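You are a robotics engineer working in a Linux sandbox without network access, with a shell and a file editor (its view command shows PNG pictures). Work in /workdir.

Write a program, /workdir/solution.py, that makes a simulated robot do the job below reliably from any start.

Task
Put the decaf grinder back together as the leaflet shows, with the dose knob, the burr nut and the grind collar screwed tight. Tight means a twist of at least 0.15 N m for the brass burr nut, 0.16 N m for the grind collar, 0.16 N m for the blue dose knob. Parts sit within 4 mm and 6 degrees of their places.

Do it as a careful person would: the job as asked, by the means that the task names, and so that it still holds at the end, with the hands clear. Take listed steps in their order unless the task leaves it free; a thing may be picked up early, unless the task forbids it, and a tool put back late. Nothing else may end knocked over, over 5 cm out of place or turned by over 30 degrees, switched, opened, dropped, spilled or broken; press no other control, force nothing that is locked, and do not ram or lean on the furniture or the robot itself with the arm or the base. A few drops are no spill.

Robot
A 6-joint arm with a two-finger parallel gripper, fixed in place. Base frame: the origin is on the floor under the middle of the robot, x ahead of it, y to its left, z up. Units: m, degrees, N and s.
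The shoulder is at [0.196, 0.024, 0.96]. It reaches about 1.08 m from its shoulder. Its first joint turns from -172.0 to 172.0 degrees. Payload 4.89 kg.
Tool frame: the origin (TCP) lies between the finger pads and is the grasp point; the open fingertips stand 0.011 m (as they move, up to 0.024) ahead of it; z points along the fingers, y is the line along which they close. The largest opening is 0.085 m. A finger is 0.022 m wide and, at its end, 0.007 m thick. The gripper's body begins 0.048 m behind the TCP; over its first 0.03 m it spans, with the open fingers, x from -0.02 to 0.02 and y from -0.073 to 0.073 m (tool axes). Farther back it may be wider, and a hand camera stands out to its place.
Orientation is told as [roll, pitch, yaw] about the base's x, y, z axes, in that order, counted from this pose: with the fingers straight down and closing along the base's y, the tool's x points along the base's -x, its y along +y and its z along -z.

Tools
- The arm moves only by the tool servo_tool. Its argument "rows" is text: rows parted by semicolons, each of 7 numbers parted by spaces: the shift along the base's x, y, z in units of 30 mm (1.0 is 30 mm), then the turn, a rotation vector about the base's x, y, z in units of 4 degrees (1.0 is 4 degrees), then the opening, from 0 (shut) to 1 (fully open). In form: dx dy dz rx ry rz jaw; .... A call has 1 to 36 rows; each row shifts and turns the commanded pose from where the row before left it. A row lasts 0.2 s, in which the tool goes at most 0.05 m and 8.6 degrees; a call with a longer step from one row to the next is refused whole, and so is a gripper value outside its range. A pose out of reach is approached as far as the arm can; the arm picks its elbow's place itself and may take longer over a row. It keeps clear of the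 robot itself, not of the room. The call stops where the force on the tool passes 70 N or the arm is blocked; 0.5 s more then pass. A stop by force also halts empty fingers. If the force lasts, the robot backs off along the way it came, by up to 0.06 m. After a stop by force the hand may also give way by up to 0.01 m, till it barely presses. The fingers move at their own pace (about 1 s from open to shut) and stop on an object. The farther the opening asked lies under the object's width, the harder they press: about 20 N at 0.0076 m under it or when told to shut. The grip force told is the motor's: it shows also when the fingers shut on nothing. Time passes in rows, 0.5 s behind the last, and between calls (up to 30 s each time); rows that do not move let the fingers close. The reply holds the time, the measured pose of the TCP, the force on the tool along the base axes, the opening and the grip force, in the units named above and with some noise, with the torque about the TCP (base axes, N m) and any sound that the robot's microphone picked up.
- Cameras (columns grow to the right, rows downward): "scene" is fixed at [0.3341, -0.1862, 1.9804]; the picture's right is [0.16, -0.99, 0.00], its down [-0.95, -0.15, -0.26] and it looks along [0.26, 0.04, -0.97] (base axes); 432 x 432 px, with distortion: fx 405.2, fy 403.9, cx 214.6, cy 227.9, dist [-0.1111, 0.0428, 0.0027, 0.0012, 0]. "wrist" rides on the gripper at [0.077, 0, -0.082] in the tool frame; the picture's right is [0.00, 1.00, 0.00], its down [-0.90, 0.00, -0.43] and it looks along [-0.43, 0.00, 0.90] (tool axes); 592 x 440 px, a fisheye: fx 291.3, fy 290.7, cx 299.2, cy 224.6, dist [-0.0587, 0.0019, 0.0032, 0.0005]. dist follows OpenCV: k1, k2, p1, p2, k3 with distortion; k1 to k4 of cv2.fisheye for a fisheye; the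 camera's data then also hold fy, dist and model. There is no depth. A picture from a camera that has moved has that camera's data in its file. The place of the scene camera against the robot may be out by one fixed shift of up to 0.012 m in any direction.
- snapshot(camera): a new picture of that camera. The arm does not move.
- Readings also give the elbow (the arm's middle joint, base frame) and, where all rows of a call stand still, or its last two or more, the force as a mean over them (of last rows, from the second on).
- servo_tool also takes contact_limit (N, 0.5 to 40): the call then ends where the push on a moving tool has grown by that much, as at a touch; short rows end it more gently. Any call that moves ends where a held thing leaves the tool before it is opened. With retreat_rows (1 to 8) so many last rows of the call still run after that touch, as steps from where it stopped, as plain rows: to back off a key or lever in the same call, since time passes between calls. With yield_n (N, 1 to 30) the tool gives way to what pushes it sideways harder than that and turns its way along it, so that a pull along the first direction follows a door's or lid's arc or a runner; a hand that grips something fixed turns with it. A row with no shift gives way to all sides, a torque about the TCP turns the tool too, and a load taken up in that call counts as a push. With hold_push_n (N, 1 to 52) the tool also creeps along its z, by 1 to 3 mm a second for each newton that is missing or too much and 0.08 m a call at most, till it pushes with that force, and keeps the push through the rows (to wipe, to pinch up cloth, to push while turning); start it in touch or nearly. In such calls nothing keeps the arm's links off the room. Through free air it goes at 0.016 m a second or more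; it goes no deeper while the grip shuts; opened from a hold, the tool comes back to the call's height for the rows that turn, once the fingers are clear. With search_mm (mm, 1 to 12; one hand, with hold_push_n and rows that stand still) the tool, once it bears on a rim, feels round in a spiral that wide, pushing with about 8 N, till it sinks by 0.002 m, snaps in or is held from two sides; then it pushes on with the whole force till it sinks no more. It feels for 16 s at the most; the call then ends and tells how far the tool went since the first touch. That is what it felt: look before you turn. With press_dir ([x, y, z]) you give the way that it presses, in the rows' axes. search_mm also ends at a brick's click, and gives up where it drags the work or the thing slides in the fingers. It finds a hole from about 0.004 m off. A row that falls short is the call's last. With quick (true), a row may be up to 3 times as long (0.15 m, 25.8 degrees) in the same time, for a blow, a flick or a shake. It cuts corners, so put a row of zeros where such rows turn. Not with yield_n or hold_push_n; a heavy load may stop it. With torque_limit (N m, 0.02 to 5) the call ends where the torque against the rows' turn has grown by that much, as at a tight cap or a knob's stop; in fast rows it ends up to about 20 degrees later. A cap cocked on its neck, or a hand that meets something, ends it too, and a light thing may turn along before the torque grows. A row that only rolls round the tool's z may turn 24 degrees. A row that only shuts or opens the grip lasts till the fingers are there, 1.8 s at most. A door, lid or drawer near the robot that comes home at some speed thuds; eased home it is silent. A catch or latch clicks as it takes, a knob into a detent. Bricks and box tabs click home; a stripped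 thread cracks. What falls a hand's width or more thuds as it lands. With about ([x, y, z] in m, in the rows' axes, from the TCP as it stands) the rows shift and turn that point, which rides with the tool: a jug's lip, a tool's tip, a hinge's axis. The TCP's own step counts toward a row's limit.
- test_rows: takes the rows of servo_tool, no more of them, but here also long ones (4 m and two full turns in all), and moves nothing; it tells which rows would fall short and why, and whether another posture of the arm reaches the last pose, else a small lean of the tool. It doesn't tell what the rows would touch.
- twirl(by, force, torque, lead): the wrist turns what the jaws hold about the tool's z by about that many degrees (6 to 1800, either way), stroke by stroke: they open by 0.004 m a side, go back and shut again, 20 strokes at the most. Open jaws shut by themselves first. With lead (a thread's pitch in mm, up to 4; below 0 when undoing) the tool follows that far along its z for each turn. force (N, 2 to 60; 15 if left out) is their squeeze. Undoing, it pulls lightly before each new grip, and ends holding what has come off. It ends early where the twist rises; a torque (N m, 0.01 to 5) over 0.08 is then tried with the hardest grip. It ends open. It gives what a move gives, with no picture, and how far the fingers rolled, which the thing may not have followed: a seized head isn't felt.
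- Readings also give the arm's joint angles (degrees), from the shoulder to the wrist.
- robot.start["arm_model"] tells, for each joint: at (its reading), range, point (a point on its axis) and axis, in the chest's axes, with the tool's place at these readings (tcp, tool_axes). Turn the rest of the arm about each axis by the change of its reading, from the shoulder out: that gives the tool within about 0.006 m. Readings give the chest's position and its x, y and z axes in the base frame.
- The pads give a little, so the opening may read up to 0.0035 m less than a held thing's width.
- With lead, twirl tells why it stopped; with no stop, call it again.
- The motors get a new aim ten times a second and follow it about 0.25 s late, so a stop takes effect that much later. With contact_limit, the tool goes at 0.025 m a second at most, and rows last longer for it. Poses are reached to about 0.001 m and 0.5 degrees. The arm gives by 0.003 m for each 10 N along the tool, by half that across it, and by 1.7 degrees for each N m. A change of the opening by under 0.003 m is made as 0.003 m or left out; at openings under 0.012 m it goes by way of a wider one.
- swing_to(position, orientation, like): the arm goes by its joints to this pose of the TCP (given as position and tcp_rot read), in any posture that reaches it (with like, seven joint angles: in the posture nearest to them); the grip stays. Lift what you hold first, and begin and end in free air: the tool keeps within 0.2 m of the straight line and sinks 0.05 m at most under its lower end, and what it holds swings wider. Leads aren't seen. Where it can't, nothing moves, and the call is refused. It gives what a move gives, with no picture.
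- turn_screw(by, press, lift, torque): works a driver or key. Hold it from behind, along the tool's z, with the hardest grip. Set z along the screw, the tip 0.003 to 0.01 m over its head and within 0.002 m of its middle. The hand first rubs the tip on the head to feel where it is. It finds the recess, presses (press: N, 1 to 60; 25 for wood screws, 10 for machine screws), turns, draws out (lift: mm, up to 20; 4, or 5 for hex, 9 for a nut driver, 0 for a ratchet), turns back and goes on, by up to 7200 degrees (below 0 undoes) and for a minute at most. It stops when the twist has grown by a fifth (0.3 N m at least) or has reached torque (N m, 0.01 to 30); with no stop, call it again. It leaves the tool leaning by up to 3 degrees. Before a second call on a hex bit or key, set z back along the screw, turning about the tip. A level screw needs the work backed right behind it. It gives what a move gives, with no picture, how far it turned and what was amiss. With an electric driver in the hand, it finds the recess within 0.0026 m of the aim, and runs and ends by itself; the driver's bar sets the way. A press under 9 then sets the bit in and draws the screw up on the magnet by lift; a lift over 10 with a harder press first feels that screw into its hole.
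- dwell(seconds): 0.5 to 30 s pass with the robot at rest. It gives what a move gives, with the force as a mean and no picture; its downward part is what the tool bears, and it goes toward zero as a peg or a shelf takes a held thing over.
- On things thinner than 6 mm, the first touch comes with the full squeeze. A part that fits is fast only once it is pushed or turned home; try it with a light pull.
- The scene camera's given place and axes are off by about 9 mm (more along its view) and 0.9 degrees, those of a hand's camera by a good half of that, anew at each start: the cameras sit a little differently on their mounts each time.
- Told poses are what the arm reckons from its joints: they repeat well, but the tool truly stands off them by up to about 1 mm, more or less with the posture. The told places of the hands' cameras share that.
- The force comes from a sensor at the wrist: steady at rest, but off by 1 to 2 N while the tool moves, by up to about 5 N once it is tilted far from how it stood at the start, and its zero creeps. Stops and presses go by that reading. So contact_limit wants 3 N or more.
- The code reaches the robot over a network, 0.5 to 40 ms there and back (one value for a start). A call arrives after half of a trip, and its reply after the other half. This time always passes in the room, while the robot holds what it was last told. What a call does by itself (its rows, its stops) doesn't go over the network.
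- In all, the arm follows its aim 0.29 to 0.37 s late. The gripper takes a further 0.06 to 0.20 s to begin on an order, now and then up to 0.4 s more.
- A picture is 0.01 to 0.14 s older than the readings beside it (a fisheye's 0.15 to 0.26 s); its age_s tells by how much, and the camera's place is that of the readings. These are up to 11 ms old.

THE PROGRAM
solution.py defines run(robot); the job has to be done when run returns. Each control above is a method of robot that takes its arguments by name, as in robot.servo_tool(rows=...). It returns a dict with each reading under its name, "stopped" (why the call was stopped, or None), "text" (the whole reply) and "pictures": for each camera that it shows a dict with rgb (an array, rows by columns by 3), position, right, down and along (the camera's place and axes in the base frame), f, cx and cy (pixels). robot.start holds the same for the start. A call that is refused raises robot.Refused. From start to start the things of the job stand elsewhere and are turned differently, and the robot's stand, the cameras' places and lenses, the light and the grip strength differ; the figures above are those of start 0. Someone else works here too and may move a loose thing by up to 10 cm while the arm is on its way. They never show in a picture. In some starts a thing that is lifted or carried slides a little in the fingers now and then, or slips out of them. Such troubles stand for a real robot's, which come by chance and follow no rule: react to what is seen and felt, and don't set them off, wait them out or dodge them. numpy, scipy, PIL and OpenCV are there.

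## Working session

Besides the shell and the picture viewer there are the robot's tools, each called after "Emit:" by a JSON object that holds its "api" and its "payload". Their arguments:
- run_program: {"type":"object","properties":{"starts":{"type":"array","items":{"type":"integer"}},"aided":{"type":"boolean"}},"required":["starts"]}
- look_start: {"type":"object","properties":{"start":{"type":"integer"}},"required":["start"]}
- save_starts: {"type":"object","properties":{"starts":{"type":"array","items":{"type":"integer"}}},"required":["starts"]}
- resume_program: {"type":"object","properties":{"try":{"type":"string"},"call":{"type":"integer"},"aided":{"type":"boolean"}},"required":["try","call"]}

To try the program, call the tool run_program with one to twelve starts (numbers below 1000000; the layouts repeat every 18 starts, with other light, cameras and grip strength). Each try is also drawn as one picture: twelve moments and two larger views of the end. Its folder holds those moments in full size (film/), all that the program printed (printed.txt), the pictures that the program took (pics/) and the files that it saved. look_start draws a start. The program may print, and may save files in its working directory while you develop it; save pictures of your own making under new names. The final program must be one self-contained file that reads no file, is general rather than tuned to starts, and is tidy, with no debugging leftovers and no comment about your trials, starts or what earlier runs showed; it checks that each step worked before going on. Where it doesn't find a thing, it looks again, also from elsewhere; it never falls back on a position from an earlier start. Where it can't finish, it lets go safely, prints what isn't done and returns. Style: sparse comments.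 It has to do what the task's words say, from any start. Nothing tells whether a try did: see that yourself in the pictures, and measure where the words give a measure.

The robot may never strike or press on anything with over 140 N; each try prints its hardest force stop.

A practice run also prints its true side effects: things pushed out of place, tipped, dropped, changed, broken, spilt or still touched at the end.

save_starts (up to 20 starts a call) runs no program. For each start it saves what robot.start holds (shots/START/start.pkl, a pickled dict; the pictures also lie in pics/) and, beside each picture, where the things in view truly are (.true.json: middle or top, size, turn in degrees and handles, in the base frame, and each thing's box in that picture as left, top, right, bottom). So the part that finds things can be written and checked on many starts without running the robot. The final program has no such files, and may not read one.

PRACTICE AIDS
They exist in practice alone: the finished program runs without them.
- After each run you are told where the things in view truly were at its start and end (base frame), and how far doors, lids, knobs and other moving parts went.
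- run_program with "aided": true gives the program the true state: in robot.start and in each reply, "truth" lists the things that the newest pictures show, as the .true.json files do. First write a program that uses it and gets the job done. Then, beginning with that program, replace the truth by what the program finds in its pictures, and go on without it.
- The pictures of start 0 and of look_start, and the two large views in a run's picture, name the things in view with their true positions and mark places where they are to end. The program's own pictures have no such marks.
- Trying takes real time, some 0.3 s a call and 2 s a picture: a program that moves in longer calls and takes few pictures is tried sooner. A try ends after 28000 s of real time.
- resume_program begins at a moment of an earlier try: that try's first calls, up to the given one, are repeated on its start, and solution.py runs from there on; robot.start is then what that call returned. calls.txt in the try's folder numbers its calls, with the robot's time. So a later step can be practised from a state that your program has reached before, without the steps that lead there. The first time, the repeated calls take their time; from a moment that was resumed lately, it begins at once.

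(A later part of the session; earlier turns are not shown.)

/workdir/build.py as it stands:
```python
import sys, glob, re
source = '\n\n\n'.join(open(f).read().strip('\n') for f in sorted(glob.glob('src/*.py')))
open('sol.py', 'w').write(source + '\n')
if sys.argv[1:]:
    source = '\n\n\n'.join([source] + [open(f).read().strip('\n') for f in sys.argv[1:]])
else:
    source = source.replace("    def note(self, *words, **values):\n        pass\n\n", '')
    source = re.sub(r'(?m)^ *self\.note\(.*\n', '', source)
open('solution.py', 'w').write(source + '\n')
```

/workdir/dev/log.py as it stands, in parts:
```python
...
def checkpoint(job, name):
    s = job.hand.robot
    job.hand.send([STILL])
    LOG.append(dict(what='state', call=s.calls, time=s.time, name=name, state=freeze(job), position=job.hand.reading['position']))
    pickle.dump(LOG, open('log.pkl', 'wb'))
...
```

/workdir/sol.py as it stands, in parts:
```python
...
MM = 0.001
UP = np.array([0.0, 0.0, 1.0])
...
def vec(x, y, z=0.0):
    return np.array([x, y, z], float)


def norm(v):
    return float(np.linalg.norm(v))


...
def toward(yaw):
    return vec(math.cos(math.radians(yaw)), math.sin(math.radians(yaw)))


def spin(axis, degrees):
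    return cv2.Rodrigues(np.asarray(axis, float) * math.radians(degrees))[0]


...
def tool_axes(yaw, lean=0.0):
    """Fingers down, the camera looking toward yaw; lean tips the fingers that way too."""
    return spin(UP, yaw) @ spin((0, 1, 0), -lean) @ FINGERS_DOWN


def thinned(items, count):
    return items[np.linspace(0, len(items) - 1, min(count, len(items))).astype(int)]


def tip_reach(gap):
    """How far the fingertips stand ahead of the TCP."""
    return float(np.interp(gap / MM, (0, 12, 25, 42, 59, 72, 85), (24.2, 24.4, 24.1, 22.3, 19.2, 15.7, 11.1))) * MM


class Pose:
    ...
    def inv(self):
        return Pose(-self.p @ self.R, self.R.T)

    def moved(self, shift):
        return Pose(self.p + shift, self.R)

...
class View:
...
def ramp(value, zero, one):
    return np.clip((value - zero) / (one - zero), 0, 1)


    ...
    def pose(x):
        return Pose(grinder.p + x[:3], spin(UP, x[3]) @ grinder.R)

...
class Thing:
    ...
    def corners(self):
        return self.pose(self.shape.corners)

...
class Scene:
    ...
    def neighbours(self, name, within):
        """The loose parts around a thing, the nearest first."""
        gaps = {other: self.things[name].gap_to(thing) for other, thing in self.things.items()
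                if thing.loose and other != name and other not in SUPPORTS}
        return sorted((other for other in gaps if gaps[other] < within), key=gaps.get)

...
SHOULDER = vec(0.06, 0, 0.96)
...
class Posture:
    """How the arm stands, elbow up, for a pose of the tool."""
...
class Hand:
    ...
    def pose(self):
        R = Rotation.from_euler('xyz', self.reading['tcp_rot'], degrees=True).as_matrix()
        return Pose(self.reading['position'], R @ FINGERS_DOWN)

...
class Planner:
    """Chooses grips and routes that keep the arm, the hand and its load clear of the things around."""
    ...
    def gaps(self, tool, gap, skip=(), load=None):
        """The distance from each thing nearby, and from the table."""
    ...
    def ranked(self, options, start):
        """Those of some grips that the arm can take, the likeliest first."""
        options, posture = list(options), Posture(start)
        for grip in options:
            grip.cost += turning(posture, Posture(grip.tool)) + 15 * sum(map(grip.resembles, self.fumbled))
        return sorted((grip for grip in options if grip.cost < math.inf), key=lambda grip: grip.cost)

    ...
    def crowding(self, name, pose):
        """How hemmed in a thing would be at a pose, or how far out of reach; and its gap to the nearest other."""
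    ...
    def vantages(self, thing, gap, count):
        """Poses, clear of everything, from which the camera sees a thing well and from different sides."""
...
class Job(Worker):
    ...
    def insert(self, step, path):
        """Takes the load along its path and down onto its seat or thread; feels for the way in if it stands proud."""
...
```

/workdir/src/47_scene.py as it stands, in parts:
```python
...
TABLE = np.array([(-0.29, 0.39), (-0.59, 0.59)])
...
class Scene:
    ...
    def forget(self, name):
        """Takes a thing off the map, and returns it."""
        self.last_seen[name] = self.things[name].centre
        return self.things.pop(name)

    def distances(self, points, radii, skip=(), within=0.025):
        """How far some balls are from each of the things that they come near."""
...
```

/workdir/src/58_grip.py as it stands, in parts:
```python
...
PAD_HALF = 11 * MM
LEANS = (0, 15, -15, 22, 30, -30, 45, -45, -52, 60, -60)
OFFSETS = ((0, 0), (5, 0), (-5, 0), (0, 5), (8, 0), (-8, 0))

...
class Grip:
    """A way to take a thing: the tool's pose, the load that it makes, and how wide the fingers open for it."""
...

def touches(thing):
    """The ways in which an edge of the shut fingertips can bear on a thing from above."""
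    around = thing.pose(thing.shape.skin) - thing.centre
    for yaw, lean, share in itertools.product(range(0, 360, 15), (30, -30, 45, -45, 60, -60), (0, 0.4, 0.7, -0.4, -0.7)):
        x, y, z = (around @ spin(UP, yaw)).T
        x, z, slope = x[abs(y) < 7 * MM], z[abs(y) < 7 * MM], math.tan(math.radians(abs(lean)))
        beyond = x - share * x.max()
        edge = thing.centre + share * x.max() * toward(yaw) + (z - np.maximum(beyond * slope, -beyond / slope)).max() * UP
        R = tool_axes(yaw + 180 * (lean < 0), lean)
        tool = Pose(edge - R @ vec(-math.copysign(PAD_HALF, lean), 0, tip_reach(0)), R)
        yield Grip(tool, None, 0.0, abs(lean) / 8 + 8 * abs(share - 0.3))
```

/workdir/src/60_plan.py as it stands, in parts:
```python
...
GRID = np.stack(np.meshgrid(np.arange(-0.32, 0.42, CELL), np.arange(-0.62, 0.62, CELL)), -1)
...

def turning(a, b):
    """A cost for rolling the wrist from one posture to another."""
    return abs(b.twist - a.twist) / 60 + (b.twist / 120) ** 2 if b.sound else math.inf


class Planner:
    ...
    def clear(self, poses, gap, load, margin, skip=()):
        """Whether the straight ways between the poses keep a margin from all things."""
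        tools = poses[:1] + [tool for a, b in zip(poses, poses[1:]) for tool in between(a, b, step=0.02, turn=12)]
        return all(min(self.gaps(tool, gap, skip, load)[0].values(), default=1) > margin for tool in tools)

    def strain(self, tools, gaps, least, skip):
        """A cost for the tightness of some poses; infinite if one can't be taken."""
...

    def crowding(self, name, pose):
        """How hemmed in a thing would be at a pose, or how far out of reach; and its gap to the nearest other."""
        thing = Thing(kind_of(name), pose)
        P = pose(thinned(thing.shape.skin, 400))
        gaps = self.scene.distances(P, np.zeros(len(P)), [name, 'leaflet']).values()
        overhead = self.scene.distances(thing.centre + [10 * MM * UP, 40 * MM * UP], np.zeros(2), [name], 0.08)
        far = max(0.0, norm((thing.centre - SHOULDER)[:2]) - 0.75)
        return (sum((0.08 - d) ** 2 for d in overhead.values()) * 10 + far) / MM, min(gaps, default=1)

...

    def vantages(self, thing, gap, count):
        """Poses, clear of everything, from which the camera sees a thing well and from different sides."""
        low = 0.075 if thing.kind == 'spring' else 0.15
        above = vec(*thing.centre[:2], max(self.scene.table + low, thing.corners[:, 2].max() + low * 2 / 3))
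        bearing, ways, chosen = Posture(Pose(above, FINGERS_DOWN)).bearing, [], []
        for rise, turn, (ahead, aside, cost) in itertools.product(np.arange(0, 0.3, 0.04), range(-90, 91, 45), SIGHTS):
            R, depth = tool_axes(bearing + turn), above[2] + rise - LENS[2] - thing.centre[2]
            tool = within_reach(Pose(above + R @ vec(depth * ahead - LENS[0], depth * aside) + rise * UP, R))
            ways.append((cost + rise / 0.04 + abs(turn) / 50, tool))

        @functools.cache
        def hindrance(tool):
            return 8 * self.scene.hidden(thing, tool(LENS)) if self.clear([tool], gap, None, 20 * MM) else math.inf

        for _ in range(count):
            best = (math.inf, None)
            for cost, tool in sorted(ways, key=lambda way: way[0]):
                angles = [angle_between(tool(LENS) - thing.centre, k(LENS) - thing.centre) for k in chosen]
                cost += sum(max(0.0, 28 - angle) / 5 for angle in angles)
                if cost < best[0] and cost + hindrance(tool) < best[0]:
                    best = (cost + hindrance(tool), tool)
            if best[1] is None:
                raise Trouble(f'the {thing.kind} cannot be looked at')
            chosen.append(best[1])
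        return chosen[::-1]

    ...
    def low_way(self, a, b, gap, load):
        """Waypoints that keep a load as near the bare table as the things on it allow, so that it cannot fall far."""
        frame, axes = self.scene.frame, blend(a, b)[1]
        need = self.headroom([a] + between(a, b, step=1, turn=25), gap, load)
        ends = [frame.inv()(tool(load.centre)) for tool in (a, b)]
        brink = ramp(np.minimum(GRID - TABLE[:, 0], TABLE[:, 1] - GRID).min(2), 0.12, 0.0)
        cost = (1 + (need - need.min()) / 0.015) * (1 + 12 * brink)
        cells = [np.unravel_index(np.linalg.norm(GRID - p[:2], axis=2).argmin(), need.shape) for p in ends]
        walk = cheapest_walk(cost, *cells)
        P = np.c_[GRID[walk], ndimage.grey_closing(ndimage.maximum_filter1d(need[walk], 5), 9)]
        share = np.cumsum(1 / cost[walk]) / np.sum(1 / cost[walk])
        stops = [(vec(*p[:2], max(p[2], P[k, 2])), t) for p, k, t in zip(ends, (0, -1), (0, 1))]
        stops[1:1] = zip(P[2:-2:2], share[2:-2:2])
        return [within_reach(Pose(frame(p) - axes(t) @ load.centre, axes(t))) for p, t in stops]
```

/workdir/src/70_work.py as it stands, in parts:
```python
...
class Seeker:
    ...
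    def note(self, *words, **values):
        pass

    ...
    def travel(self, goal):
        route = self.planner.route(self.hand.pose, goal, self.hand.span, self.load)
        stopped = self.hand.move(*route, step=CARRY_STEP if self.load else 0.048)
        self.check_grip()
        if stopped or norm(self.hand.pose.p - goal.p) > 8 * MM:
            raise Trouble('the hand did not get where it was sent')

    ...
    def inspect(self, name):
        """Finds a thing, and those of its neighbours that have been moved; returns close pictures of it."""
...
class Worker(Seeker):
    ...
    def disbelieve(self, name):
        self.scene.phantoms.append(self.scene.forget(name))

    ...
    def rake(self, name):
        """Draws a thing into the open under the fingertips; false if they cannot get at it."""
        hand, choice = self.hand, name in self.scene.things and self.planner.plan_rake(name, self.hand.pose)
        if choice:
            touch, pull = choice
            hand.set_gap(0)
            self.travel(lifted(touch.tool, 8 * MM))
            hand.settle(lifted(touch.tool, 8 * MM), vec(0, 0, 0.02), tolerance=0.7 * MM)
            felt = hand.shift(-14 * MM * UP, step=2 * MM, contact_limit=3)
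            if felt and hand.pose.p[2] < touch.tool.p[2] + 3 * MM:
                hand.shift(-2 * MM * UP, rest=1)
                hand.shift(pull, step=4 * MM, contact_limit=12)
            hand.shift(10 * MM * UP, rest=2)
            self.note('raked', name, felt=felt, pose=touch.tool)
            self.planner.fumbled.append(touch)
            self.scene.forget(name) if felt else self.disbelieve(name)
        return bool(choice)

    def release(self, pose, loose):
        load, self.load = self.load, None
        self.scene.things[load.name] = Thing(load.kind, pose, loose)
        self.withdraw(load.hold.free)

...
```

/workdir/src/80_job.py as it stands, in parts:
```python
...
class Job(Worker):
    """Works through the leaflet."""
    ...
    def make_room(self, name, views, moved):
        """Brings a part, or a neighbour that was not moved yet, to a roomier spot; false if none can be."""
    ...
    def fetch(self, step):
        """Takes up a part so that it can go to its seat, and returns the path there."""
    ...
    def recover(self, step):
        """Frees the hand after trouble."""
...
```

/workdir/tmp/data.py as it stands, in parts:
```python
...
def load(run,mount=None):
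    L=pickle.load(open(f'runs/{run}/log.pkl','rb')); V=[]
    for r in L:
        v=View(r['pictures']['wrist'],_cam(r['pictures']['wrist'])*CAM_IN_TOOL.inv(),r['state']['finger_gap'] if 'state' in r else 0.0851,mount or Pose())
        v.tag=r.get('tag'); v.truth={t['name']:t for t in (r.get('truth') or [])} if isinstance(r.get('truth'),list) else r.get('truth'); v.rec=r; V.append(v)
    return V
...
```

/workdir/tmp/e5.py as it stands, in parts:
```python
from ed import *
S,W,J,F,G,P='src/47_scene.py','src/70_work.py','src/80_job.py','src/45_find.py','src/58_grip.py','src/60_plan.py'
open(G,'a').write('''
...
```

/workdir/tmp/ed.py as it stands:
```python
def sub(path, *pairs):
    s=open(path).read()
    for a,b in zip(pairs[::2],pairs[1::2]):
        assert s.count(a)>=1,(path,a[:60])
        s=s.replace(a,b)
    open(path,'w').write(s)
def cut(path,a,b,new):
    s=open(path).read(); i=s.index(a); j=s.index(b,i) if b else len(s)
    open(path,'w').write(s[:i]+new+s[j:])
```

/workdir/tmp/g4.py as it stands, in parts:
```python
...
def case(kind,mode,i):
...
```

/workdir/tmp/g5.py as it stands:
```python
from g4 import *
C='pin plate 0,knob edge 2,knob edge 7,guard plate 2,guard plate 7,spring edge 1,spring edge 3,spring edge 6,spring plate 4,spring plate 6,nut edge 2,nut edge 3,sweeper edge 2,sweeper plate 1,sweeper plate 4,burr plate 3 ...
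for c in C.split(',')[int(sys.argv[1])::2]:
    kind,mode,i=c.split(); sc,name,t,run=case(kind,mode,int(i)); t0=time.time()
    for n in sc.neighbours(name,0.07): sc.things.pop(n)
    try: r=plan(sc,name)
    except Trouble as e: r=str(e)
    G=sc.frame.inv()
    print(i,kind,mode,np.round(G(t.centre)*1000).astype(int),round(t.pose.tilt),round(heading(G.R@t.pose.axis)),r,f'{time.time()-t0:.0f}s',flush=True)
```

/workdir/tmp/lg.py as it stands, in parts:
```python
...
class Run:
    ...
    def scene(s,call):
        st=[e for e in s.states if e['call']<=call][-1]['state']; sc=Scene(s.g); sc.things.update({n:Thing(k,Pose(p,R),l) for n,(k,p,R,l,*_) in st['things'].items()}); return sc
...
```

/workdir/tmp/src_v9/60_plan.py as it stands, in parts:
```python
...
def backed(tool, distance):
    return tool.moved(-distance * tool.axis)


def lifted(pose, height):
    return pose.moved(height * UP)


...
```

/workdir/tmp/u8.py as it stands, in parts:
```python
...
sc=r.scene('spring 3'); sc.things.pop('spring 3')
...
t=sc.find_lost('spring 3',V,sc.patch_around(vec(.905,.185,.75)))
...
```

```bash
cd /workdir && python3 - <<'E'
import sys; sys.path.insert(0,'tmp')
from ed import *
sub('src/58_grip.py',"vec(-math.copysign(PAD_HALF, lean), 0,","vec(math.copysign(PAD_HALF, lean), 0,")
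E
python3 build.py
(python3 tmp/g5.py 0 > tmp/o0.txt & python3 tmp/g5.py 1 > tmp/o1.txt; wait); cat tmp/o0.txt tmp/o1.txt | grep "nudge\|NONE" | cut -c1-260
cat > tmp/g6.py <<'E'
from g4 import *
for c in sys.argv[1].split(','):
    kind,mode,i=c.split(); sc,name,t,run=case(kind,mode,int(i))
    for n in sc.neighbours(name,0.07): sc.things.pop(n)
    pl=Planner(sc); start=pl.vantages(t,0.03,1)[-1]
    print(c,run,pl.crowding(name,t.pose),t.corners[:,2].max()-sc.table,t.bottom-sc.table)
    print([ (yaw,np.round(pl.crowding(name,t.pose.moved(0.05*sc.frame.R@toward(yaw)))[0]),np.round(1000*min(pl.crowding(name,t.pose.moved(d*sc.frame.R@toward(yaw)))[1] for d in np.linspace(.005,.05,6)),1)) for yaw in range(0,360,45)].__repr__().replace('np.float64',''))
    T=pl.ranked(touches(t),start); why=collections.Counter()
    for k in T:
        d,h=pl.gaps(k.tool,0,[name]); why[tuple(n for n in d if d[n]<0.002 and n!='leaflet')]+=1
    print(len(T),why)
E
python3 tmp/g6.py 'guard plate 2,guard plate 7,spring edge 6'
```

```text
7 guard plate [73 56 33] 108 -163 NONE nb [] 6s
4 spring plate [ 39 -53  24] 90 -105 NONE nb [] 7s
2 sweeper edge [18 84 11] 90 -103 nudge(ax[-0.4 -0.6 -0.7] y[-0.9  0.5  0. ] by[ 0. 50.] drag c7) to90+0(l21 s15 w22 c28+1)  12s
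4 sweeper plate [33 70 29] 90 44 nudge(ax[ 0.4 -0.6 -0.7] y[0.9 0.5 0. ] by[-43.  25.] drag c10) to90+0(l15 s15 w22 c29+7)  9s
2 guard plate [-102   68   33] 108 -35 NONE nb [] 25s
6 spring edge [ 57 -83   6] 90 13 nudge(ax[ 0.6  0.6 -0.5] y[ 0.7 -0.7  0. ] by[-43. -25.] drag c12) to90+0(l15 s0 w19 c44+10)  14s
6 spring plate [-60  33  24] 90 -81 NONE nb [] 9s
1 sweeper plate [-61  35  29] 90 -1 nudge(ax[ 0.  -0.7 -0.7] y[-1. -0.  0.] by[25. 43.] drag c15) to90+0(l30 s0 w16 c48+6)  10s
guard plate 2 runs/010_start12 (np.float64(105.51351895520291), np.float64(0.0008974356977440141)) 0.06058807746765893 0.018000000000000016
[(0, (60.0), (0.9)), (45, (21.0), (2.7)), (90, (19.0), (3.8)), (135, (45.0), (0.5)), (180, (98.0), (0.9)), (225, (167.0), (-5.7)), (270, (165.0), (-5.7)), (315, (147.0), (-11.4))]
645 Counter({(): 159, ('grinder', 'doser lid', 'star', 'ring', 'knob', 'sweeper'): 116, ('grinder', 'hopper'): 34, ('hopper',): 32, ('grinder', 'doser lid', 'star', 'ring', 'sweeper'): 27, ('grinder', 'ring'): 23, ('grinder', 'pan', 'doser lid', 'star', 'ring', 'knob', 'sweeper'): 14, ('grinder', 'doser lid', 'star', 'ring'): 13, ('grinder', 'doser lid', 'collar', 'star', 'ring', 'knob', 'sweeper'): 12, ('grinder', 'doser lid', 'collar', 'hopper', 'star', 'ring', 'knob', 'sweeper'): 10, ('grinder', 'star', 'ring'): 8, ('grinder', 'doser lid', 'collar', 'hopper', 'burr', 'star', 'ring', 'carrier', 'nut', 'spring 1', 'spring 2'): 7, ('grinder', 'collar', 'hopper'): 7, ('doser lid', 'ring'): 6, ('grinder', 'doser lid', 'collar', 'star', 'ring', 'carrier', 'knob', 'sweeper', 'spring 3'): 6, ('grinder', 'collar', 'hopper', 'burr', 'star', 'ring', 'carrier', 'nut', 'spring 1', 'spring 2'): 6, ('ring',): 6, ('grinder', 'hopper', 'ring'): 5, ('grinder', 'collar', 'hopper', 'burr', 'ring',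 'carrier', 'spring 2'): 5, ('grinder', 'collar', 'hopper', 'burr', 'ring', 'carrier', 'nut', 'spring 1', 'spring 2'): 5, ('grinder', 'doser lid', 'collar', 'hopper', 'burr', 'star', 'ring', 'carrier', 'knob', 'sweeper', 'spring 2'): 4, ('grinder', 'doser lid', 'collar', 'hopper', 'star', 'ring', 'carrier', 'knob', 'sweeper'): 4, ('grinder', 'doser lid', 'ring'): 4, ('grinder', 'doser lid', 'collar', 'hopper', 'burr', 'star', 'ring', 'carrier', 'nut', 'spring 2'): 4, ('grinder', 'doser lid', 'collar', 'hopper', 'burr', 'star', 'ring', 'carrier', 'knob', 'nut', 'sweeper', 'spring 2'): 4, ('grinder', 'doser lid', 'collar', 'hopper', 'burr', 'star', 'ring', 'carrier', 'knob', 'nut', 'sweeper', 'spring 1', 'spring 2', 'spring 3'): 4, ('grinder', 'doser lid', 'collar', 'hopper', 'burr', 'star', 'ring', 'carrier', 'knob', 'nut', 'pin', 'sweeper', 'spring 3'): 4, ('grinder', 'doser lid', 'collar', 'hopper', 'burr', 'star', 'ring', 'carrier', 'nut', 'pin', 'sweeper', 'spring 3'): 4, ('grinder', 'doser lid', 'collar', 'burr', 'star', 'ring', 'carrier', 'pin', 'sweeper', 'spring 3'): 4, ('grinder', 'doser lid', 'collar', 'hopper', 'burr', 'star', 'ring', 'carrier', 'knob', 'nut', 'sweeper', 'spring 2', 'spring 3'): 4, ('grinder', 'doser lid', 'collar', 'star', 'ring', 'sweeper'): 4, ('grinder', 'collar', 'hopper', 'burr', 'carrier', 'spring 2'): 4, ('grinder', 'doser lid', 'collar', 'hopper', 'star', 'ring', 'knob'): 3, ('grinder', 'doser lid', 'collar', 'hopper', 'star', 'ring', 'carrier', 'knob', 'sweeper', 'spring 2'): 3, ('grinder', 'doser lid', 'collar', 'hopper', 'ring', 'carrier', 'knob', 'sweeper', 'spring 2'): 3, ('grinder', 'collar', 'hopper', 'burr', 'star', 'ring', 'carrier', 'spring 1', 'spring 2'): 3, ('grinder', 'pan', 'doser lid', 'star', 'ring'): 3, ('board',): 3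, ('grinder', 'pan', 'doser lid', 'collar', 'star', 'ring', 'knob', 'sweeper'): 3, ('grinder', 'collar', 'hopper', 'carrier'): 3, ('grinder', 'doser lid', 'collar', 'hopper', 'ring', 'carrier', 'spring 2'): 2, ('grinder', 'doser lid', 'collar', 'hopper', 'burr', 'ring', 'carrier', 'knob', 'nut', 'sweeper', 'spring 2'): 2, ('grinder', 'doser lid', 'ring', 'sweeper'): 2, ('grinder', 'collar', 'hopper', 'ring'): 2, ('grinder', 'doser lid', 'collar', 'hopper', 'burr', 'star', 'ring', 'carrier', 'knob', 'nut', 'pin', 'sweeper', 'spring 2', 'spring 3'): 2, ('grinder', 'doser lid', 'collar', 'hopper', 'burr', 'star', 'ring', 'carrier', 'knob', 'sweeper'): 2, ('grinder', 'doser lid', 'collar', 'hopper', 'ring', 'carrier', 'sweeper'): 2, ('grinder', 'collar', 'hopper', 'burr', 'ring'): 2, ('grinder', 'doser lid', 'collar', 'hopper', 'burr', 'star', 'ring', 'carrier', 'nut', 'pin', 'sweeper', 'spring 2', 'spring 3'): 2, ('grinder', 'doser lid', 'collar', 'hopper', 'burr', 'star', 'ring', 'carrier', 'knob', 'pin', 'sweeper', 'spring 3'): 2, ('grinder', 'doser lid', 'collar', 'hopper', 'burr', 'star', 'ring', 'carrier', 'nut', 'sweeper', 'spring 1', 'spring 2'): 2, ('grinder', 'collar', 'hopper', 'burr', 'star', 'ring', 'carrier', 'nut', 'spring 2'): 2, ('grinder', 'doser lid', 'collar', 'hopper', 'burr', 'star', 'ring', 'carrier', 'knob', 'sweeper', 'spring 3'): 2, ('grinder', 'doser lid', 'collar', 'burr', 'star', 'ring', 'pin', 'sweeper', 'spring 3'): 2, ('grinder', 'doser lid', 'collar', 'burr', 'star', 'ring', 'carrier', 'knob', 'pin', 'sweeper', 'spring 3'): 2, ('grinder', 'doser lid', 'collar', 'hopper', 'burr', 'star', 'ring', 'carrier', 'nut', 'pin', 'spring 3'): 2, ('grinder', 'doser lid', 'collar', 'hopper', 'burr', 'star', 'ring', 'carrier', 'nut', 'sweeper', 'spring 2',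 'spring 3'): 2, ('grinder', 'doser lid', 'collar', 'hopper', 'burr', 'star', 'ring', 'carrier', 'knob', 'nut', 'sweeper', 'spring 3'): 2, ('grinder', 'doser lid', 'collar', 'hopper', 'burr', 'star', 'ring', 'carrier', 'pin'): 2, ('grinder', 'pan', 'doser lid', 'collar', 'star', 'ring', 'sweeper'): 2, ('grinder', 'pan', 'doser lid', 'collar', 'hopper', 'burr', 'star', 'ring', 'carrier', 'nut', 'pin', 'spring 3'): 2, ('grinder', 'pan', 'doser lid', 'collar', 'burr', 'star', 'ring', 'carrier', 'pin', 'sweeper', 'spring 3'): 2, ('grinder', 'doser lid', 'ring', 'knob', 'sweeper'): 1, ('grinder', 'doser lid', 'collar', 'hopper', 'burr', 'ring', 'carrier', 'spring 2'): 1, ('grinder', 'collar', 'hopper', 'ring', 'carrier', 'spring 2'): 1, ('grinder', 'doser lid', 'collar', 'hopper', 'ring'): 1, ('grinder', 'doser lid', 'collar', 'hopper', 'ring', 'knob', 'sweeper'): 1, ('grinder', 'pan', 'doser lid', 'collar', 'star', 'ring'): 1, ('grinder', 'collar', 'hopper', 'carrier', 'spring 2'): 1, ('grinder', 'collar', 'hopper', 'burr', 'ring', 'carrier', 'spring 1', 'spring 2'): 1, ('grinder', 'collar', 'hopper', 'spring 2'): 1, ('grinder', 'collar', 'hopper', 'burr', 'star', 'ring', 'carrier', 'pin'): 1, ('grinder', 'doser lid', 'hopper', 'ring'): 1, ('grinder', 'doser lid', 'collar', 'hopper', 'burr', 'ring', 'carrier', 'knob', 'sweeper', 'spring 2'): 1, ('grinder', 'collar', 'hopper', 'burr'): 1, ('grinder', 'collar', 'hopper', 'burr', 'star', 'ring', 'carrier', 'nut', 'spring 1'): 1, ('grinder', 'doser lid', 'collar', 'star', 'ring', 'pin'): 1, ('grinder', 'collar', 'hopper', 'burr', 'carrier', 'spring 1', 'spring 2'): 1, ('grinder', 'doser lid', 'collar', 'star', 'ring'): 1, ('grinder', 'collar', 'hopper', 'burr', 'star', 'ring', 'carrier', 'spring 1'): 1, ('grinder', 'pan', 'collar',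 'hopper', 'burr', 'ring', 'carrier', 'pin'): 1, ('grinder', 'pan', 'doser lid', 'collar', 'star', 'ring', 'pin'): 1, ('grinder', 'doser lid', 'star', 'ring', 'pin'): 1, ('grinder', 'collar', 'hopper', 'burr', 'star', 'ring', 'pin'): 1, ('grinder', 'collar', 'hopper', 'burr', 'ring', 'carrier'): 1, ('grinder', 'collar', 'hopper', 'burr', 'ring', 'carrier', 'nut', 'spring 1'): 1, ('grinder', 'collar', 'hopper', 'burr', 'carrier', 'spring 1'): 1, ('grinder', 'pan', 'doser lid', 'star', 'ring', 'pin'): 1, ('grinder', 'pan', 'collar', 'hopper', 'burr', 'ring', 'pin'): 1, ('grinder', 'collar', 'hopper', 'burr', 'carrier'): 1})
guard plate 7 runs/011_start26 (np.float64(128.89405605032377), np.float64(0.0012632860814103739)) 0.06058807746765893 0.018000000000000016
[(0, (221.0), (1.3)), (45, (174.0), (3.5)), (90, (107.0), (3.5)), (135, (75.0), (3.5)), (180, (92.0), (-12.1)), (225, (134.0), (-20.3)), (270, (150.0), (-14.8)), (315, (196.0), (-14.8))]
410 Counter({('grinder', 'collar', 'hopper'): 40, (): 28, ('hopper',): 21, ('grinder', 'collar', 'burr', 'hopper', 'carrier', 'spring 1'): 18, ('grinder', 'collar', 'burr', 'hopper', 'carrier', 'nut', 'spring 1'): 14, ('collar', 'hopper'): 13, ('grinder', 'collar', 'hopper', 'carrier', 'spring 1'): 11, ('grinder', 'doser lid', 'ring', 'knob'): 10, ('grinder', 'collar', 'burr', 'hopper', 'carrier', 'nut', 'pin', 'spring 1', 'spring 3'): 10, ('grinder', 'collar', 'burr', 'carrier', 'pin', 'spring 1'): 10, ('grinder', 'collar', 'hopper', 'spring 1'): 9, ('grinder', 'collar'): 9, ('grinder', 'collar', 'burr', 'hopper', 'carrier', 'nut', 'spring 1', 'spring 2'): 8, ('grinder', 'collar', 'hopper', 'carrier'): 7, ('grinder', 'collar', 'doser lid', 'ring', 'knob', 'sweeper'): 7, ('grinder', 'doser lid', 'ring', 'star', 'knob', 'sweeper'): 7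, ('grinder',): 7, ('grinder', 'collar', 'doser lid', 'ring'): 6, ('collar',): 6, ('grinder', 'collar', 'burr', 'hopper', 'carrier', 'spring 2'): 5, ('grinder', 'collar', 'doser lid', 'ring', 'star', 'knob', 'sweeper'): 5, ('grinder', 'collar', 'burr', 'doser lid', 'ring', 'carrier', 'pin', 'spring 1', 'spring 3'): 5, ('grinder', 'pan', 'ring', 'star'): 5, ('grinder', 'collar', 'burr', 'doser lid', 'hopper', 'ring', 'carrier', 'knob', 'nut', 'sweeper', 'spring 2'): 4, ('grinder', 'collar', 'burr', 'doser lid', 'hopper', 'ring', 'carrier', 'knob', 'nut', 'sweeper', 'spring 1', 'spring 2', 'spring 3'): 4, ('grinder', 'collar', 'burr', 'hopper', 'carrier', 'nut', 'spring 1', 'spring 3'): 4, ('grinder', 'collar', 'burr', 'doser lid', 'hopper', 'ring', 'carrier', 'nut', 'pin', 'spring 1', 'spring 3'): 4, ('grinder', 'collar', 'burr', 'hopper', 'carrier', 'pin', 'spring 1'): 4, ('grinder', 'collar', 'burr', 'doser lid', 'ring', 'star', 'carrier', 'knob', 'sweeper', 'spring 2'): 4, ('grinder', 'doser lid', 'ring', 'star', 'sweeper'): 4, ('doser lid', 'ring'): 4, ('grinder', 'collar', 'doser lid'): 4, ('grinder', 'hopper'): 4, ('grinder', 'collar', 'burr', 'pin', 'spring 1'): 4, ('doser lid',): 4, ('grinder', 'pan', 'burr', 'doser lid', 'ring', 'star', 'knob', 'sweeper'): 4, ('grinder', 'collar', 'burr', 'hopper', 'carrier', 'nut', 'spring 2'): 3, ('collar', 'hopper', 'carrier'): 3, ('grinder', 'collar', 'burr', 'doser lid', 'ring', 'star', 'carrier', 'knob', 'sweeper', 'spring 3'): 3, ('grinder', 'collar', 'carrier', 'spring 1'): 3, ('grinder', 'collar', 'burr', 'doser lid', 'ring', 'star', 'carrier', 'knob', 'pin', 'sweeper', 'spring 1', 'spring 3'): 3, ('grinder', 'pan', 'collar', 'burr', 'doser lid', 'ring', 'star', 'carrier', 'knob', 'sweeper'): 3, ('grinder', 'collar', 'carrier',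 'spring 2'): 3, ('grinder', 'collar', 'burr', 'doser lid', 'ring', 'star', 'carrier', 'knob', 'nut', 'sweeper'): 3, ('grinder', 'collar', 'burr', 'hopper', 'carrier'): 2, ('grinder', 'collar', 'burr', 'doser lid', 'ring', 'carrier', 'spring 2'): 2, ('collar', 'carrier'): 2, ('grinder', 'collar', 'burr', 'doser lid', 'ring', 'carrier', 'knob', 'nut', 'spring 2'): 2, ('grinder', 'collar', 'burr', 'doser lid', 'hopper', 'ring', 'carrier', 'knob', 'nut', 'sweeper', 'spring 2', 'spring 3'): 2, ('grinder', 'collar', 'burr', 'carrier', 'nut', 'pin', 'spring 1', 'spring 3'): 2, ('grinder', 'collar', 'burr', 'doser lid', 'hopper', 'ring', 'carrier', 'knob', 'nut', 'pin', 'spring 1', 'spring 3'): 2, ('grinder', 'collar', 'burr', 'doser lid', 'hopper', 'carrier', 'nut', 'spring 1', 'spring 2', 'spring 3'): 2, ('grinder', 'collar', 'burr', 'doser lid', 'ring', 'carrier', 'pin', 'spring 1'): 2, ('grinder', 'collar', 'burr', 'doser lid', 'ring', 'carrier', 'knob', 'nut', 'sweeper', 'spring 3'): 2, ('grinder', 'collar', 'burr', 'doser lid', 'ring', 'carrier', 'nut', 'pin', 'spring 1', 'spring 3'): 2, ('grinder', 'collar', 'burr', 'carrier', 'pin', 'spring 1', 'spring 3'): 2, ('grinder', 'pan', 'doser lid', 'ring', 'star', 'knob', 'sweeper'): 2, ('grinder', 'ring', 'star', 'sweeper'): 2, ('grinder', 'collar', 'burr', 'doser lid', 'hopper', 'carrier', 'nut', 'spring 2'): 2, ('grinder', 'pan', 'collar', 'burr', 'doser lid', 'ring', 'star', 'carrier', 'knob', 'sweeper', 'spring 2'): 2, ('grinder', 'collar', 'burr', 'doser lid', 'ring', 'carrier', 'knob', 'spring 3'): 2, ('grinder', 'ring', 'star'): 2, ('grinder', 'collar', 'doser lid', 'ring', 'carrier', 'knob', 'spring 2'): 1, ('grinder', 'collar', 'doser lid', 'ring', 'knob', 'spring 2'): 1, ('grinder', 'collar', 'burr', 'doser lid', 'ring',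 'star'): 1, ('grinder', 'collar', 'burr', 'doser lid', 'ring', 'carrier', 'knob', 'sweeper', 'spring 2'): 1, ('grinder', 'collar', 'burr', 'doser lid', 'hopper', 'ring', 'carrier', 'knob', 'spring 2'): 1, ('grinder', 'collar', 'burr', 'doser lid', 'hopper', 'ring', 'carrier', 'nut', 'spring 2'): 1, ('grinder', 'collar', 'doser lid', 'ring', 'star'): 1, ('grinder', 'pan', 'collar', 'burr', 'doser lid', 'ring', 'sweeper'): 1, ('grinder', 'collar', 'burr', 'doser lid', 'ring', 'star', 'sweeper', 'spring 2'): 1, ('grinder', 'collar', 'burr', 'doser lid', 'ring', 'star', 'carrier', 'pin', 'sweeper', 'spring 3'): 1, ('grinder', 'collar', 'burr', 'doser lid', 'ring', 'spring 2'): 1, ('grinder', 'doser lid', 'ring', 'knob', 'sweeper'): 1, ('grinder', 'collar', 'burr', 'doser lid', 'ring', 'star', 'carrier', 'knob', 'nut', 'pin', 'sweeper', 'spring 1', 'spring 3'): 1, ('grinder', 'collar', 'spring 1'): 1, ('grinder', 'collar', 'burr', 'doser lid', 'ring', 'star', 'carrier', 'knob', 'spring 2'): 1, ('grinder', 'collar', 'burr', 'hopper', 'ring', 'carrier', 'spring 2'): 1, ('grinder', 'collar', 'burr', 'doser lid', 'hopper', 'ring', 'star', 'carrier', 'nut', 'spring 2'): 1, ('grinder', 'collar', 'burr', 'doser lid', 'ring', 'star', 'carrier', 'knob', 'nut', 'sweeper', 'spring 3'): 1, ('grinder', 'collar', 'burr', 'doser lid', 'hopper', 'ring', 'carrier', 'nut', 'spring 2', 'spring 3'): 1, ('grinder', 'collar', 'burr', 'doser lid', 'ring', 'star', 'carrier', 'nut', 'pin', 'sweeper', 'spring 1', 'spring 3'): 1, ('grinder', 'collar', 'burr', 'doser lid', 'ring'): 1, ('grinder', 'collar', 'burr', 'doser lid', 'ring', 'star', 'carrier', 'knob'): 1, ('grinder', 'burr', 'doser lid', 'ring', 'pin'): 1, ('grinder', 'collar', 'burr', 'doser lid', 'ring', 'carrier', 'pin', 'spring 3'): 1, ('grinder',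 'burr', 'pin'): 1, ('grinder', 'collar', 'burr', 'doser lid', 'hopper', 'carrier', 'nut', 'spring 2', 'spring 3'): 1, ('grinder', 'collar', 'burr', 'doser lid', 'carrier', 'pin', 'spring 3'): 1, ('grinder', 'pan', 'ring'): 1, ('grinder', 'collar', 'burr', 'doser lid', 'ring', 'carrier', 'knob', 'spring 2'): 1, ('grinder', 'collar', 'pin'): 1, ('grinder', 'collar', 'burr', 'doser lid', 'carrier', 'pin', 'spring 1', 'spring 3'): 1, ('grinder', 'collar', 'burr', 'doser lid', 'ring', 'carrier', 'nut', 'pin', 'spring 1'): 1, ('grinder', 'ring'): 1, ('grinder', 'collar', 'burr', 'spring 1'): 1, ('grinder', 'collar', 'burr'): 1, ('grinder', 'collar', 'burr', 'doser lid', 'ring', 'carrier', 'knob'): 1, ('grinder', 'collar', 'burr', 'ring', 'carrier'): 1})
spring edge 6 runs/010_start0 (np.float64(62.392095637251394), np.float64(0.002216286374143158)) 0.011177456046373435 0.0
[(0, (104.0), (2.2)), (45, (80.0), (-4.4)), (90, (65.0), (-4.4)), (135, (70.0), (-4.4)), (180, (57.0), (2.2)), (225, (51.0), (5.7)), (270, (72.0), (-2.5)), (315, (99.0), (5.7))]
560 Counter({('grinder', 'hopper'): 112, ('hopper',): 78, ('grinder',): 66, ('grinder', 'burr', 'nut'): 50, ('grinder', 'burr', 'ring', 'star', 'doser lid', 'knob', 'sweeper'): 26, ('grinder', 'ring', 'doser lid'): 24, ('hopper', 'stand'): 22, ('grinder', 'pan', 'ring', 'star', 'doser lid', 'knob', 'sweeper'): 21, ('grinder', 'burr', 'ring', 'doser lid', 'nut', 'knob'): 20, ('grinder', 'nut'): 20, (): 18, ('grinder', 'burr', 'ring', 'star', 'doser lid', 'nut', 'knob', 'sweeper'): 16, ('grinder', 'burr', 'ring', 'doser lid', 'nut'): 14, ('grinder', 'pan', 'ring', 'doser lid', 'sweeper'): 10, ('grinder', 'ring', 'star', 'doser lid', 'knob', 'sweeper'): 10, ('grinder', 'burr', 'pan', 'ring', 'star', 'doser lid', 'knob', 'sweeper'): 9,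 ('grinder', 'pan', 'ring', 'star', 'doser lid', 'sweeper'): 7, ('grinder', 'ring', 'doser lid', 'knob'): 6, ('grinder', 'burr', 'doser lid', 'nut'): 6, ('grinder', 'ring', 'star', 'doser lid'): 6, ('grinder', 'burr', 'ring', 'doser lid', 'knob', 'sweeper'): 5, ('grinder', 'burr', 'ring', 'doser lid', 'nut', 'knob', 'sweeper'): 5, ('grinder', 'hopper', 'stand'): 4, ('grinder', 'burr', 'pan', 'ring', 'star', 'doser lid', 'sweeper'): 3, ('grinder', 'ring', 'star', 'doser lid', 'sweeper'): 2})
```

```bash
cd /workdir && cat > tmp/e5.py <<'E'
from ed import *
S,W,J,F,G,P='src/47_scene.py','src/70_work.py','src/80_job.py','src/45_find.py','src/58_grip.py','src/60_plan.py'
cut(G,"def touches(thing)",None,'''def touches(thing):
    """The ways in which an edge of the shut fingertips can bear on a thing from above."""
    around = thing.pose(thing.shape.skin) - thing.centre
    for yaw, lean, share in itertools.product(range(0, 360, 15), RAKE_LEANS, (0, 0.4, 0.7, -0.4, -0.7)):
        x, y, z = (around @ spin(UP, yaw)).T
        x, z, slope = x[abs(y) < 7 * MM], z[abs(y) < 7 * MM], math.tan(math.radians(abs(lean)))
        ahead, R = share * x.max(), tool_axes(yaw + 180 * (lean < 0), lean)
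        height = (z - np.maximum((x - ahead) * slope, (ahead - x) / slope)).max()
        edge = thing.centre + ahead * toward(yaw) + height * UP
        tool = Pose(edge - R @ vec(math.copysign(PAD_HALF, lean), 0, tip_reach(0)), R)
        yield Grip(tool, None, 0.0, abs(lean) / 8 + 8 * abs(share - 0.3))
''')
sub(G,"OFFSETS = (","RAKE_LEANS = (30, -30, 45, -45, 60, -60)\nOFFSETS = (")
cut(P,"    def crowding(","    def vantages(",'''    def crowding(self, name, p):
        """A cost for how hemmed in, or how far out, a thing would be at a point."""
        gaps = self.scene.distances(p + [10 * MM * UP, 40 * MM * UP], np.zeros(2), [name], 0.08).values()
        return 5000 * sum((0.08 - gap) ** 2 for gap in gaps) + 500 * max(0.0, norm((p - SHOULDER)[:2]) - 0.75)

    def pulls(self, name):
        """Free shifts that bring a thing more into the open, each with a cost; the best first."""
        thing, found = self.scene.things[name], []
        P = thing.pose(thinned(thing.shape.skin, 400))

        def room(shift):
            return min([2 * MM, *self.scene.distances(P + shift, np.zeros(len(P)), [name, 'leaflet']).values()])

        for pull in (length * toward(yaw) for length in (0.025, 0.05) for yaw in range(0, 360, 15)):
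            cost, end = self.crowding(name, thing.centre + pull), self.scene.frame.inv()(thing.centre + pull)[:2]
            if cost < self.crowding(name, thing.centre) - 2 and from_brink(end) > 0.03:
                if all(room(t * pull) > room(0) - 1 * MM for t in np.linspace(0.1, 1, 6)):
                    found.append((cost, pull))
        return sorted(found, key=lambda pair: pair[0])

    def plan_rake(self, name, start):
        """A touch on a low thing with a shift that draws it into the open, or None."""
        thing, pulls, best = self.scene.things[name], self.pulls(name)[:8], (math.inf, None)
        if not pulls or thing.bottom > self.scene.table + 0.023 or thing.corners[:, 2].max() > self.scene.table + 0.07:
            return None
        for touch in self.ranked(touches(thing), start):
            tools = [touch.tool] + [backed(lifted(touch.tool, 8 * MM), d) for d in (0, 0.03, 0.06)]
            cost = touch.cost + self.strain(tools, [0] * 4, 2 * MM, [name])
            for extra, pull in pulls:
                if cost + extra < best[0]:
                    extra += self.strain([touch.tool.moved(t * pull) for t in (0.3, 0.6, 1)], [0] * 3, 2 * MM, [name])
                    best = min(best, (cost + extra, (touch, pull)), key=lambda pair: pair[0])
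        return best[1]

''')
sub(P,"ramp(np.minimum(GRID - TABLE[:, 0], TABLE[:, 1] - GRID).min(2), 0.12, 0.0)","ramp(from_brink(GRID), 0.12, 0.0)",
"def turning(a, b):",'''def from_brink(xy):
    """How far points in the grinder's frame lie from the table's edge."""
    return np.minimum(xy - TABLE[:, 0], TABLE[:, 1] - xy).min(-1)


def turning(a, b):''')
sub(W,"            self.scene.forget(name) if felt else self.disbelieve(name)\n","            (self.scene.forget if felt else self.disbelieve)(name)\n")
E
PYTHONDONTWRITEBYTECODE=1 python3 tmp/e5.py; python3 build.py
(python3 tmp/g5.py 0 > tmp/o0.txt & python3 tmp/g5.py 1 > tmp/o1.txt; wait); cat tmp/o0.txt tmp/o1.txt | grep "nudge\|NONE" | cut -c1-230
cat > dev/rake.py <<'E'
# practice only: lays small parts beside or on the plate, and tries the rake on them
import random
def fit(self, step):
    if step.name not in ('sweeper', 'knob', 'nut', 'spring 1', 'spring 2', 'pin', 'guard'): return
    rnd = random.Random(step.name + os.getcwd()); name = step.name; hand = self.hand; sc = self.scene
    checkpoint(self, name); self.planner.fumbled.clear()
    try:
        self.fetch(step); load = self.load
        for k in range(400):
            side = rnd.choice((1, -1)); lean = rnd.choice((30, 45, 55, -30, -45))
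            R = sc.frame.R @ tool_axes(-90 * side + rnd.uniform(-30, 30) + 180 * (lean < 0), lean)
            low = (load.corners @ R.T)[:, 2].min() - (R @ load.centre)[2]
            p = sc.frame(vec(rnd.uniform(-0.15, 0.06), side * rnd.uniform(0.055, 0.088), 0.028 - low))
            tool = Pose(p - R @ load.centre, R)
            if Posture(tool).sound and self.planner.clear([tool, backed(tool, 0.08)], load.hold.free, load, 5 * MM): break
        self.travel(tool); self.note('dropped', name, pose=self.held)
        self.release(self.held, True); sc.forget(name)
        self.inspect(name); self.note('before', name, pose=sc.things[name].pose)
        ok = self.rake(name)
        views = self.inspect(name); self.note('after', name, pose=sc.things[name].pose)
        print(name, 'raked', ok, 'moved', self.make_room(name, views, []))
    except (Trouble, GiveUp) as why:
        print(name, 'FAILED', why)
        with contextlib.suppress(Trouble, GiveUp): self.recover(step)
Job.fit = fit
E
python3 build.py dev/log.py dev/rake.py
```

```text
7 guard plate [73 56 33] 108 -163 nudge(ax[ 0.2 -0.8 -0.5] y[1.  0.3 0. ] by[-43.  25.] drag c10) nudge(ax[ 0.2 -0.7 -0.7] y[1.  0.3 0. ] by[-43.  25.] drag c8) nudge(ax[ 0.4 -0.6 -0.7] y[0.9 0.5 0. ] by[-43.  25.] drag c8) to90+0
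4 spring plate [ 39 -53  24] 90 -105 NONE nb [] 6s
2 sweeper edge [18 84 11] 90 -103 nudge(ax[-0.4 -0.6 -0.7] y[-0.9  0.5  0. ] by[ 0. 50.] drag c7) to90+0(l21 s15 w22 c28+1)  13s
4 sweeper plate [33 70 29] 90 44 nudge(ax[ 0.4 -0.6 -0.7] y[0.9 0.5 0. ] by[-43.  25.] drag c10) to90+0(l15 s15 w22 c29+7)  9s
2 guard plate [-102   68   33] 108 -35 nudge(ax[ 0.  -0.5 -0.9] y[-1. -0.  0.] by[13. 48.] drag c6) to90+6(l15 s0 w44 c41+1)  43s
6 spring edge [ 57 -83   6] 90 13 nudge(ax[ 0.6  0.6 -0.5] y[ 0.7 -0.7  0. ] by[-43. -25.] drag c12) to90+0(l15 s0 w19 c44+10)  15s
6 spring plate [-60  33  24] 90 -81 NONE nb [] 9s
1 sweeper plate [-61  35  29] 90 -1 nudge(ax[ 0.  -0.7 -0.7] y[-1. -0.  0.] by[25. 43.] drag c15) to90+0(l30 s0 w16 c48+6)  10s
```

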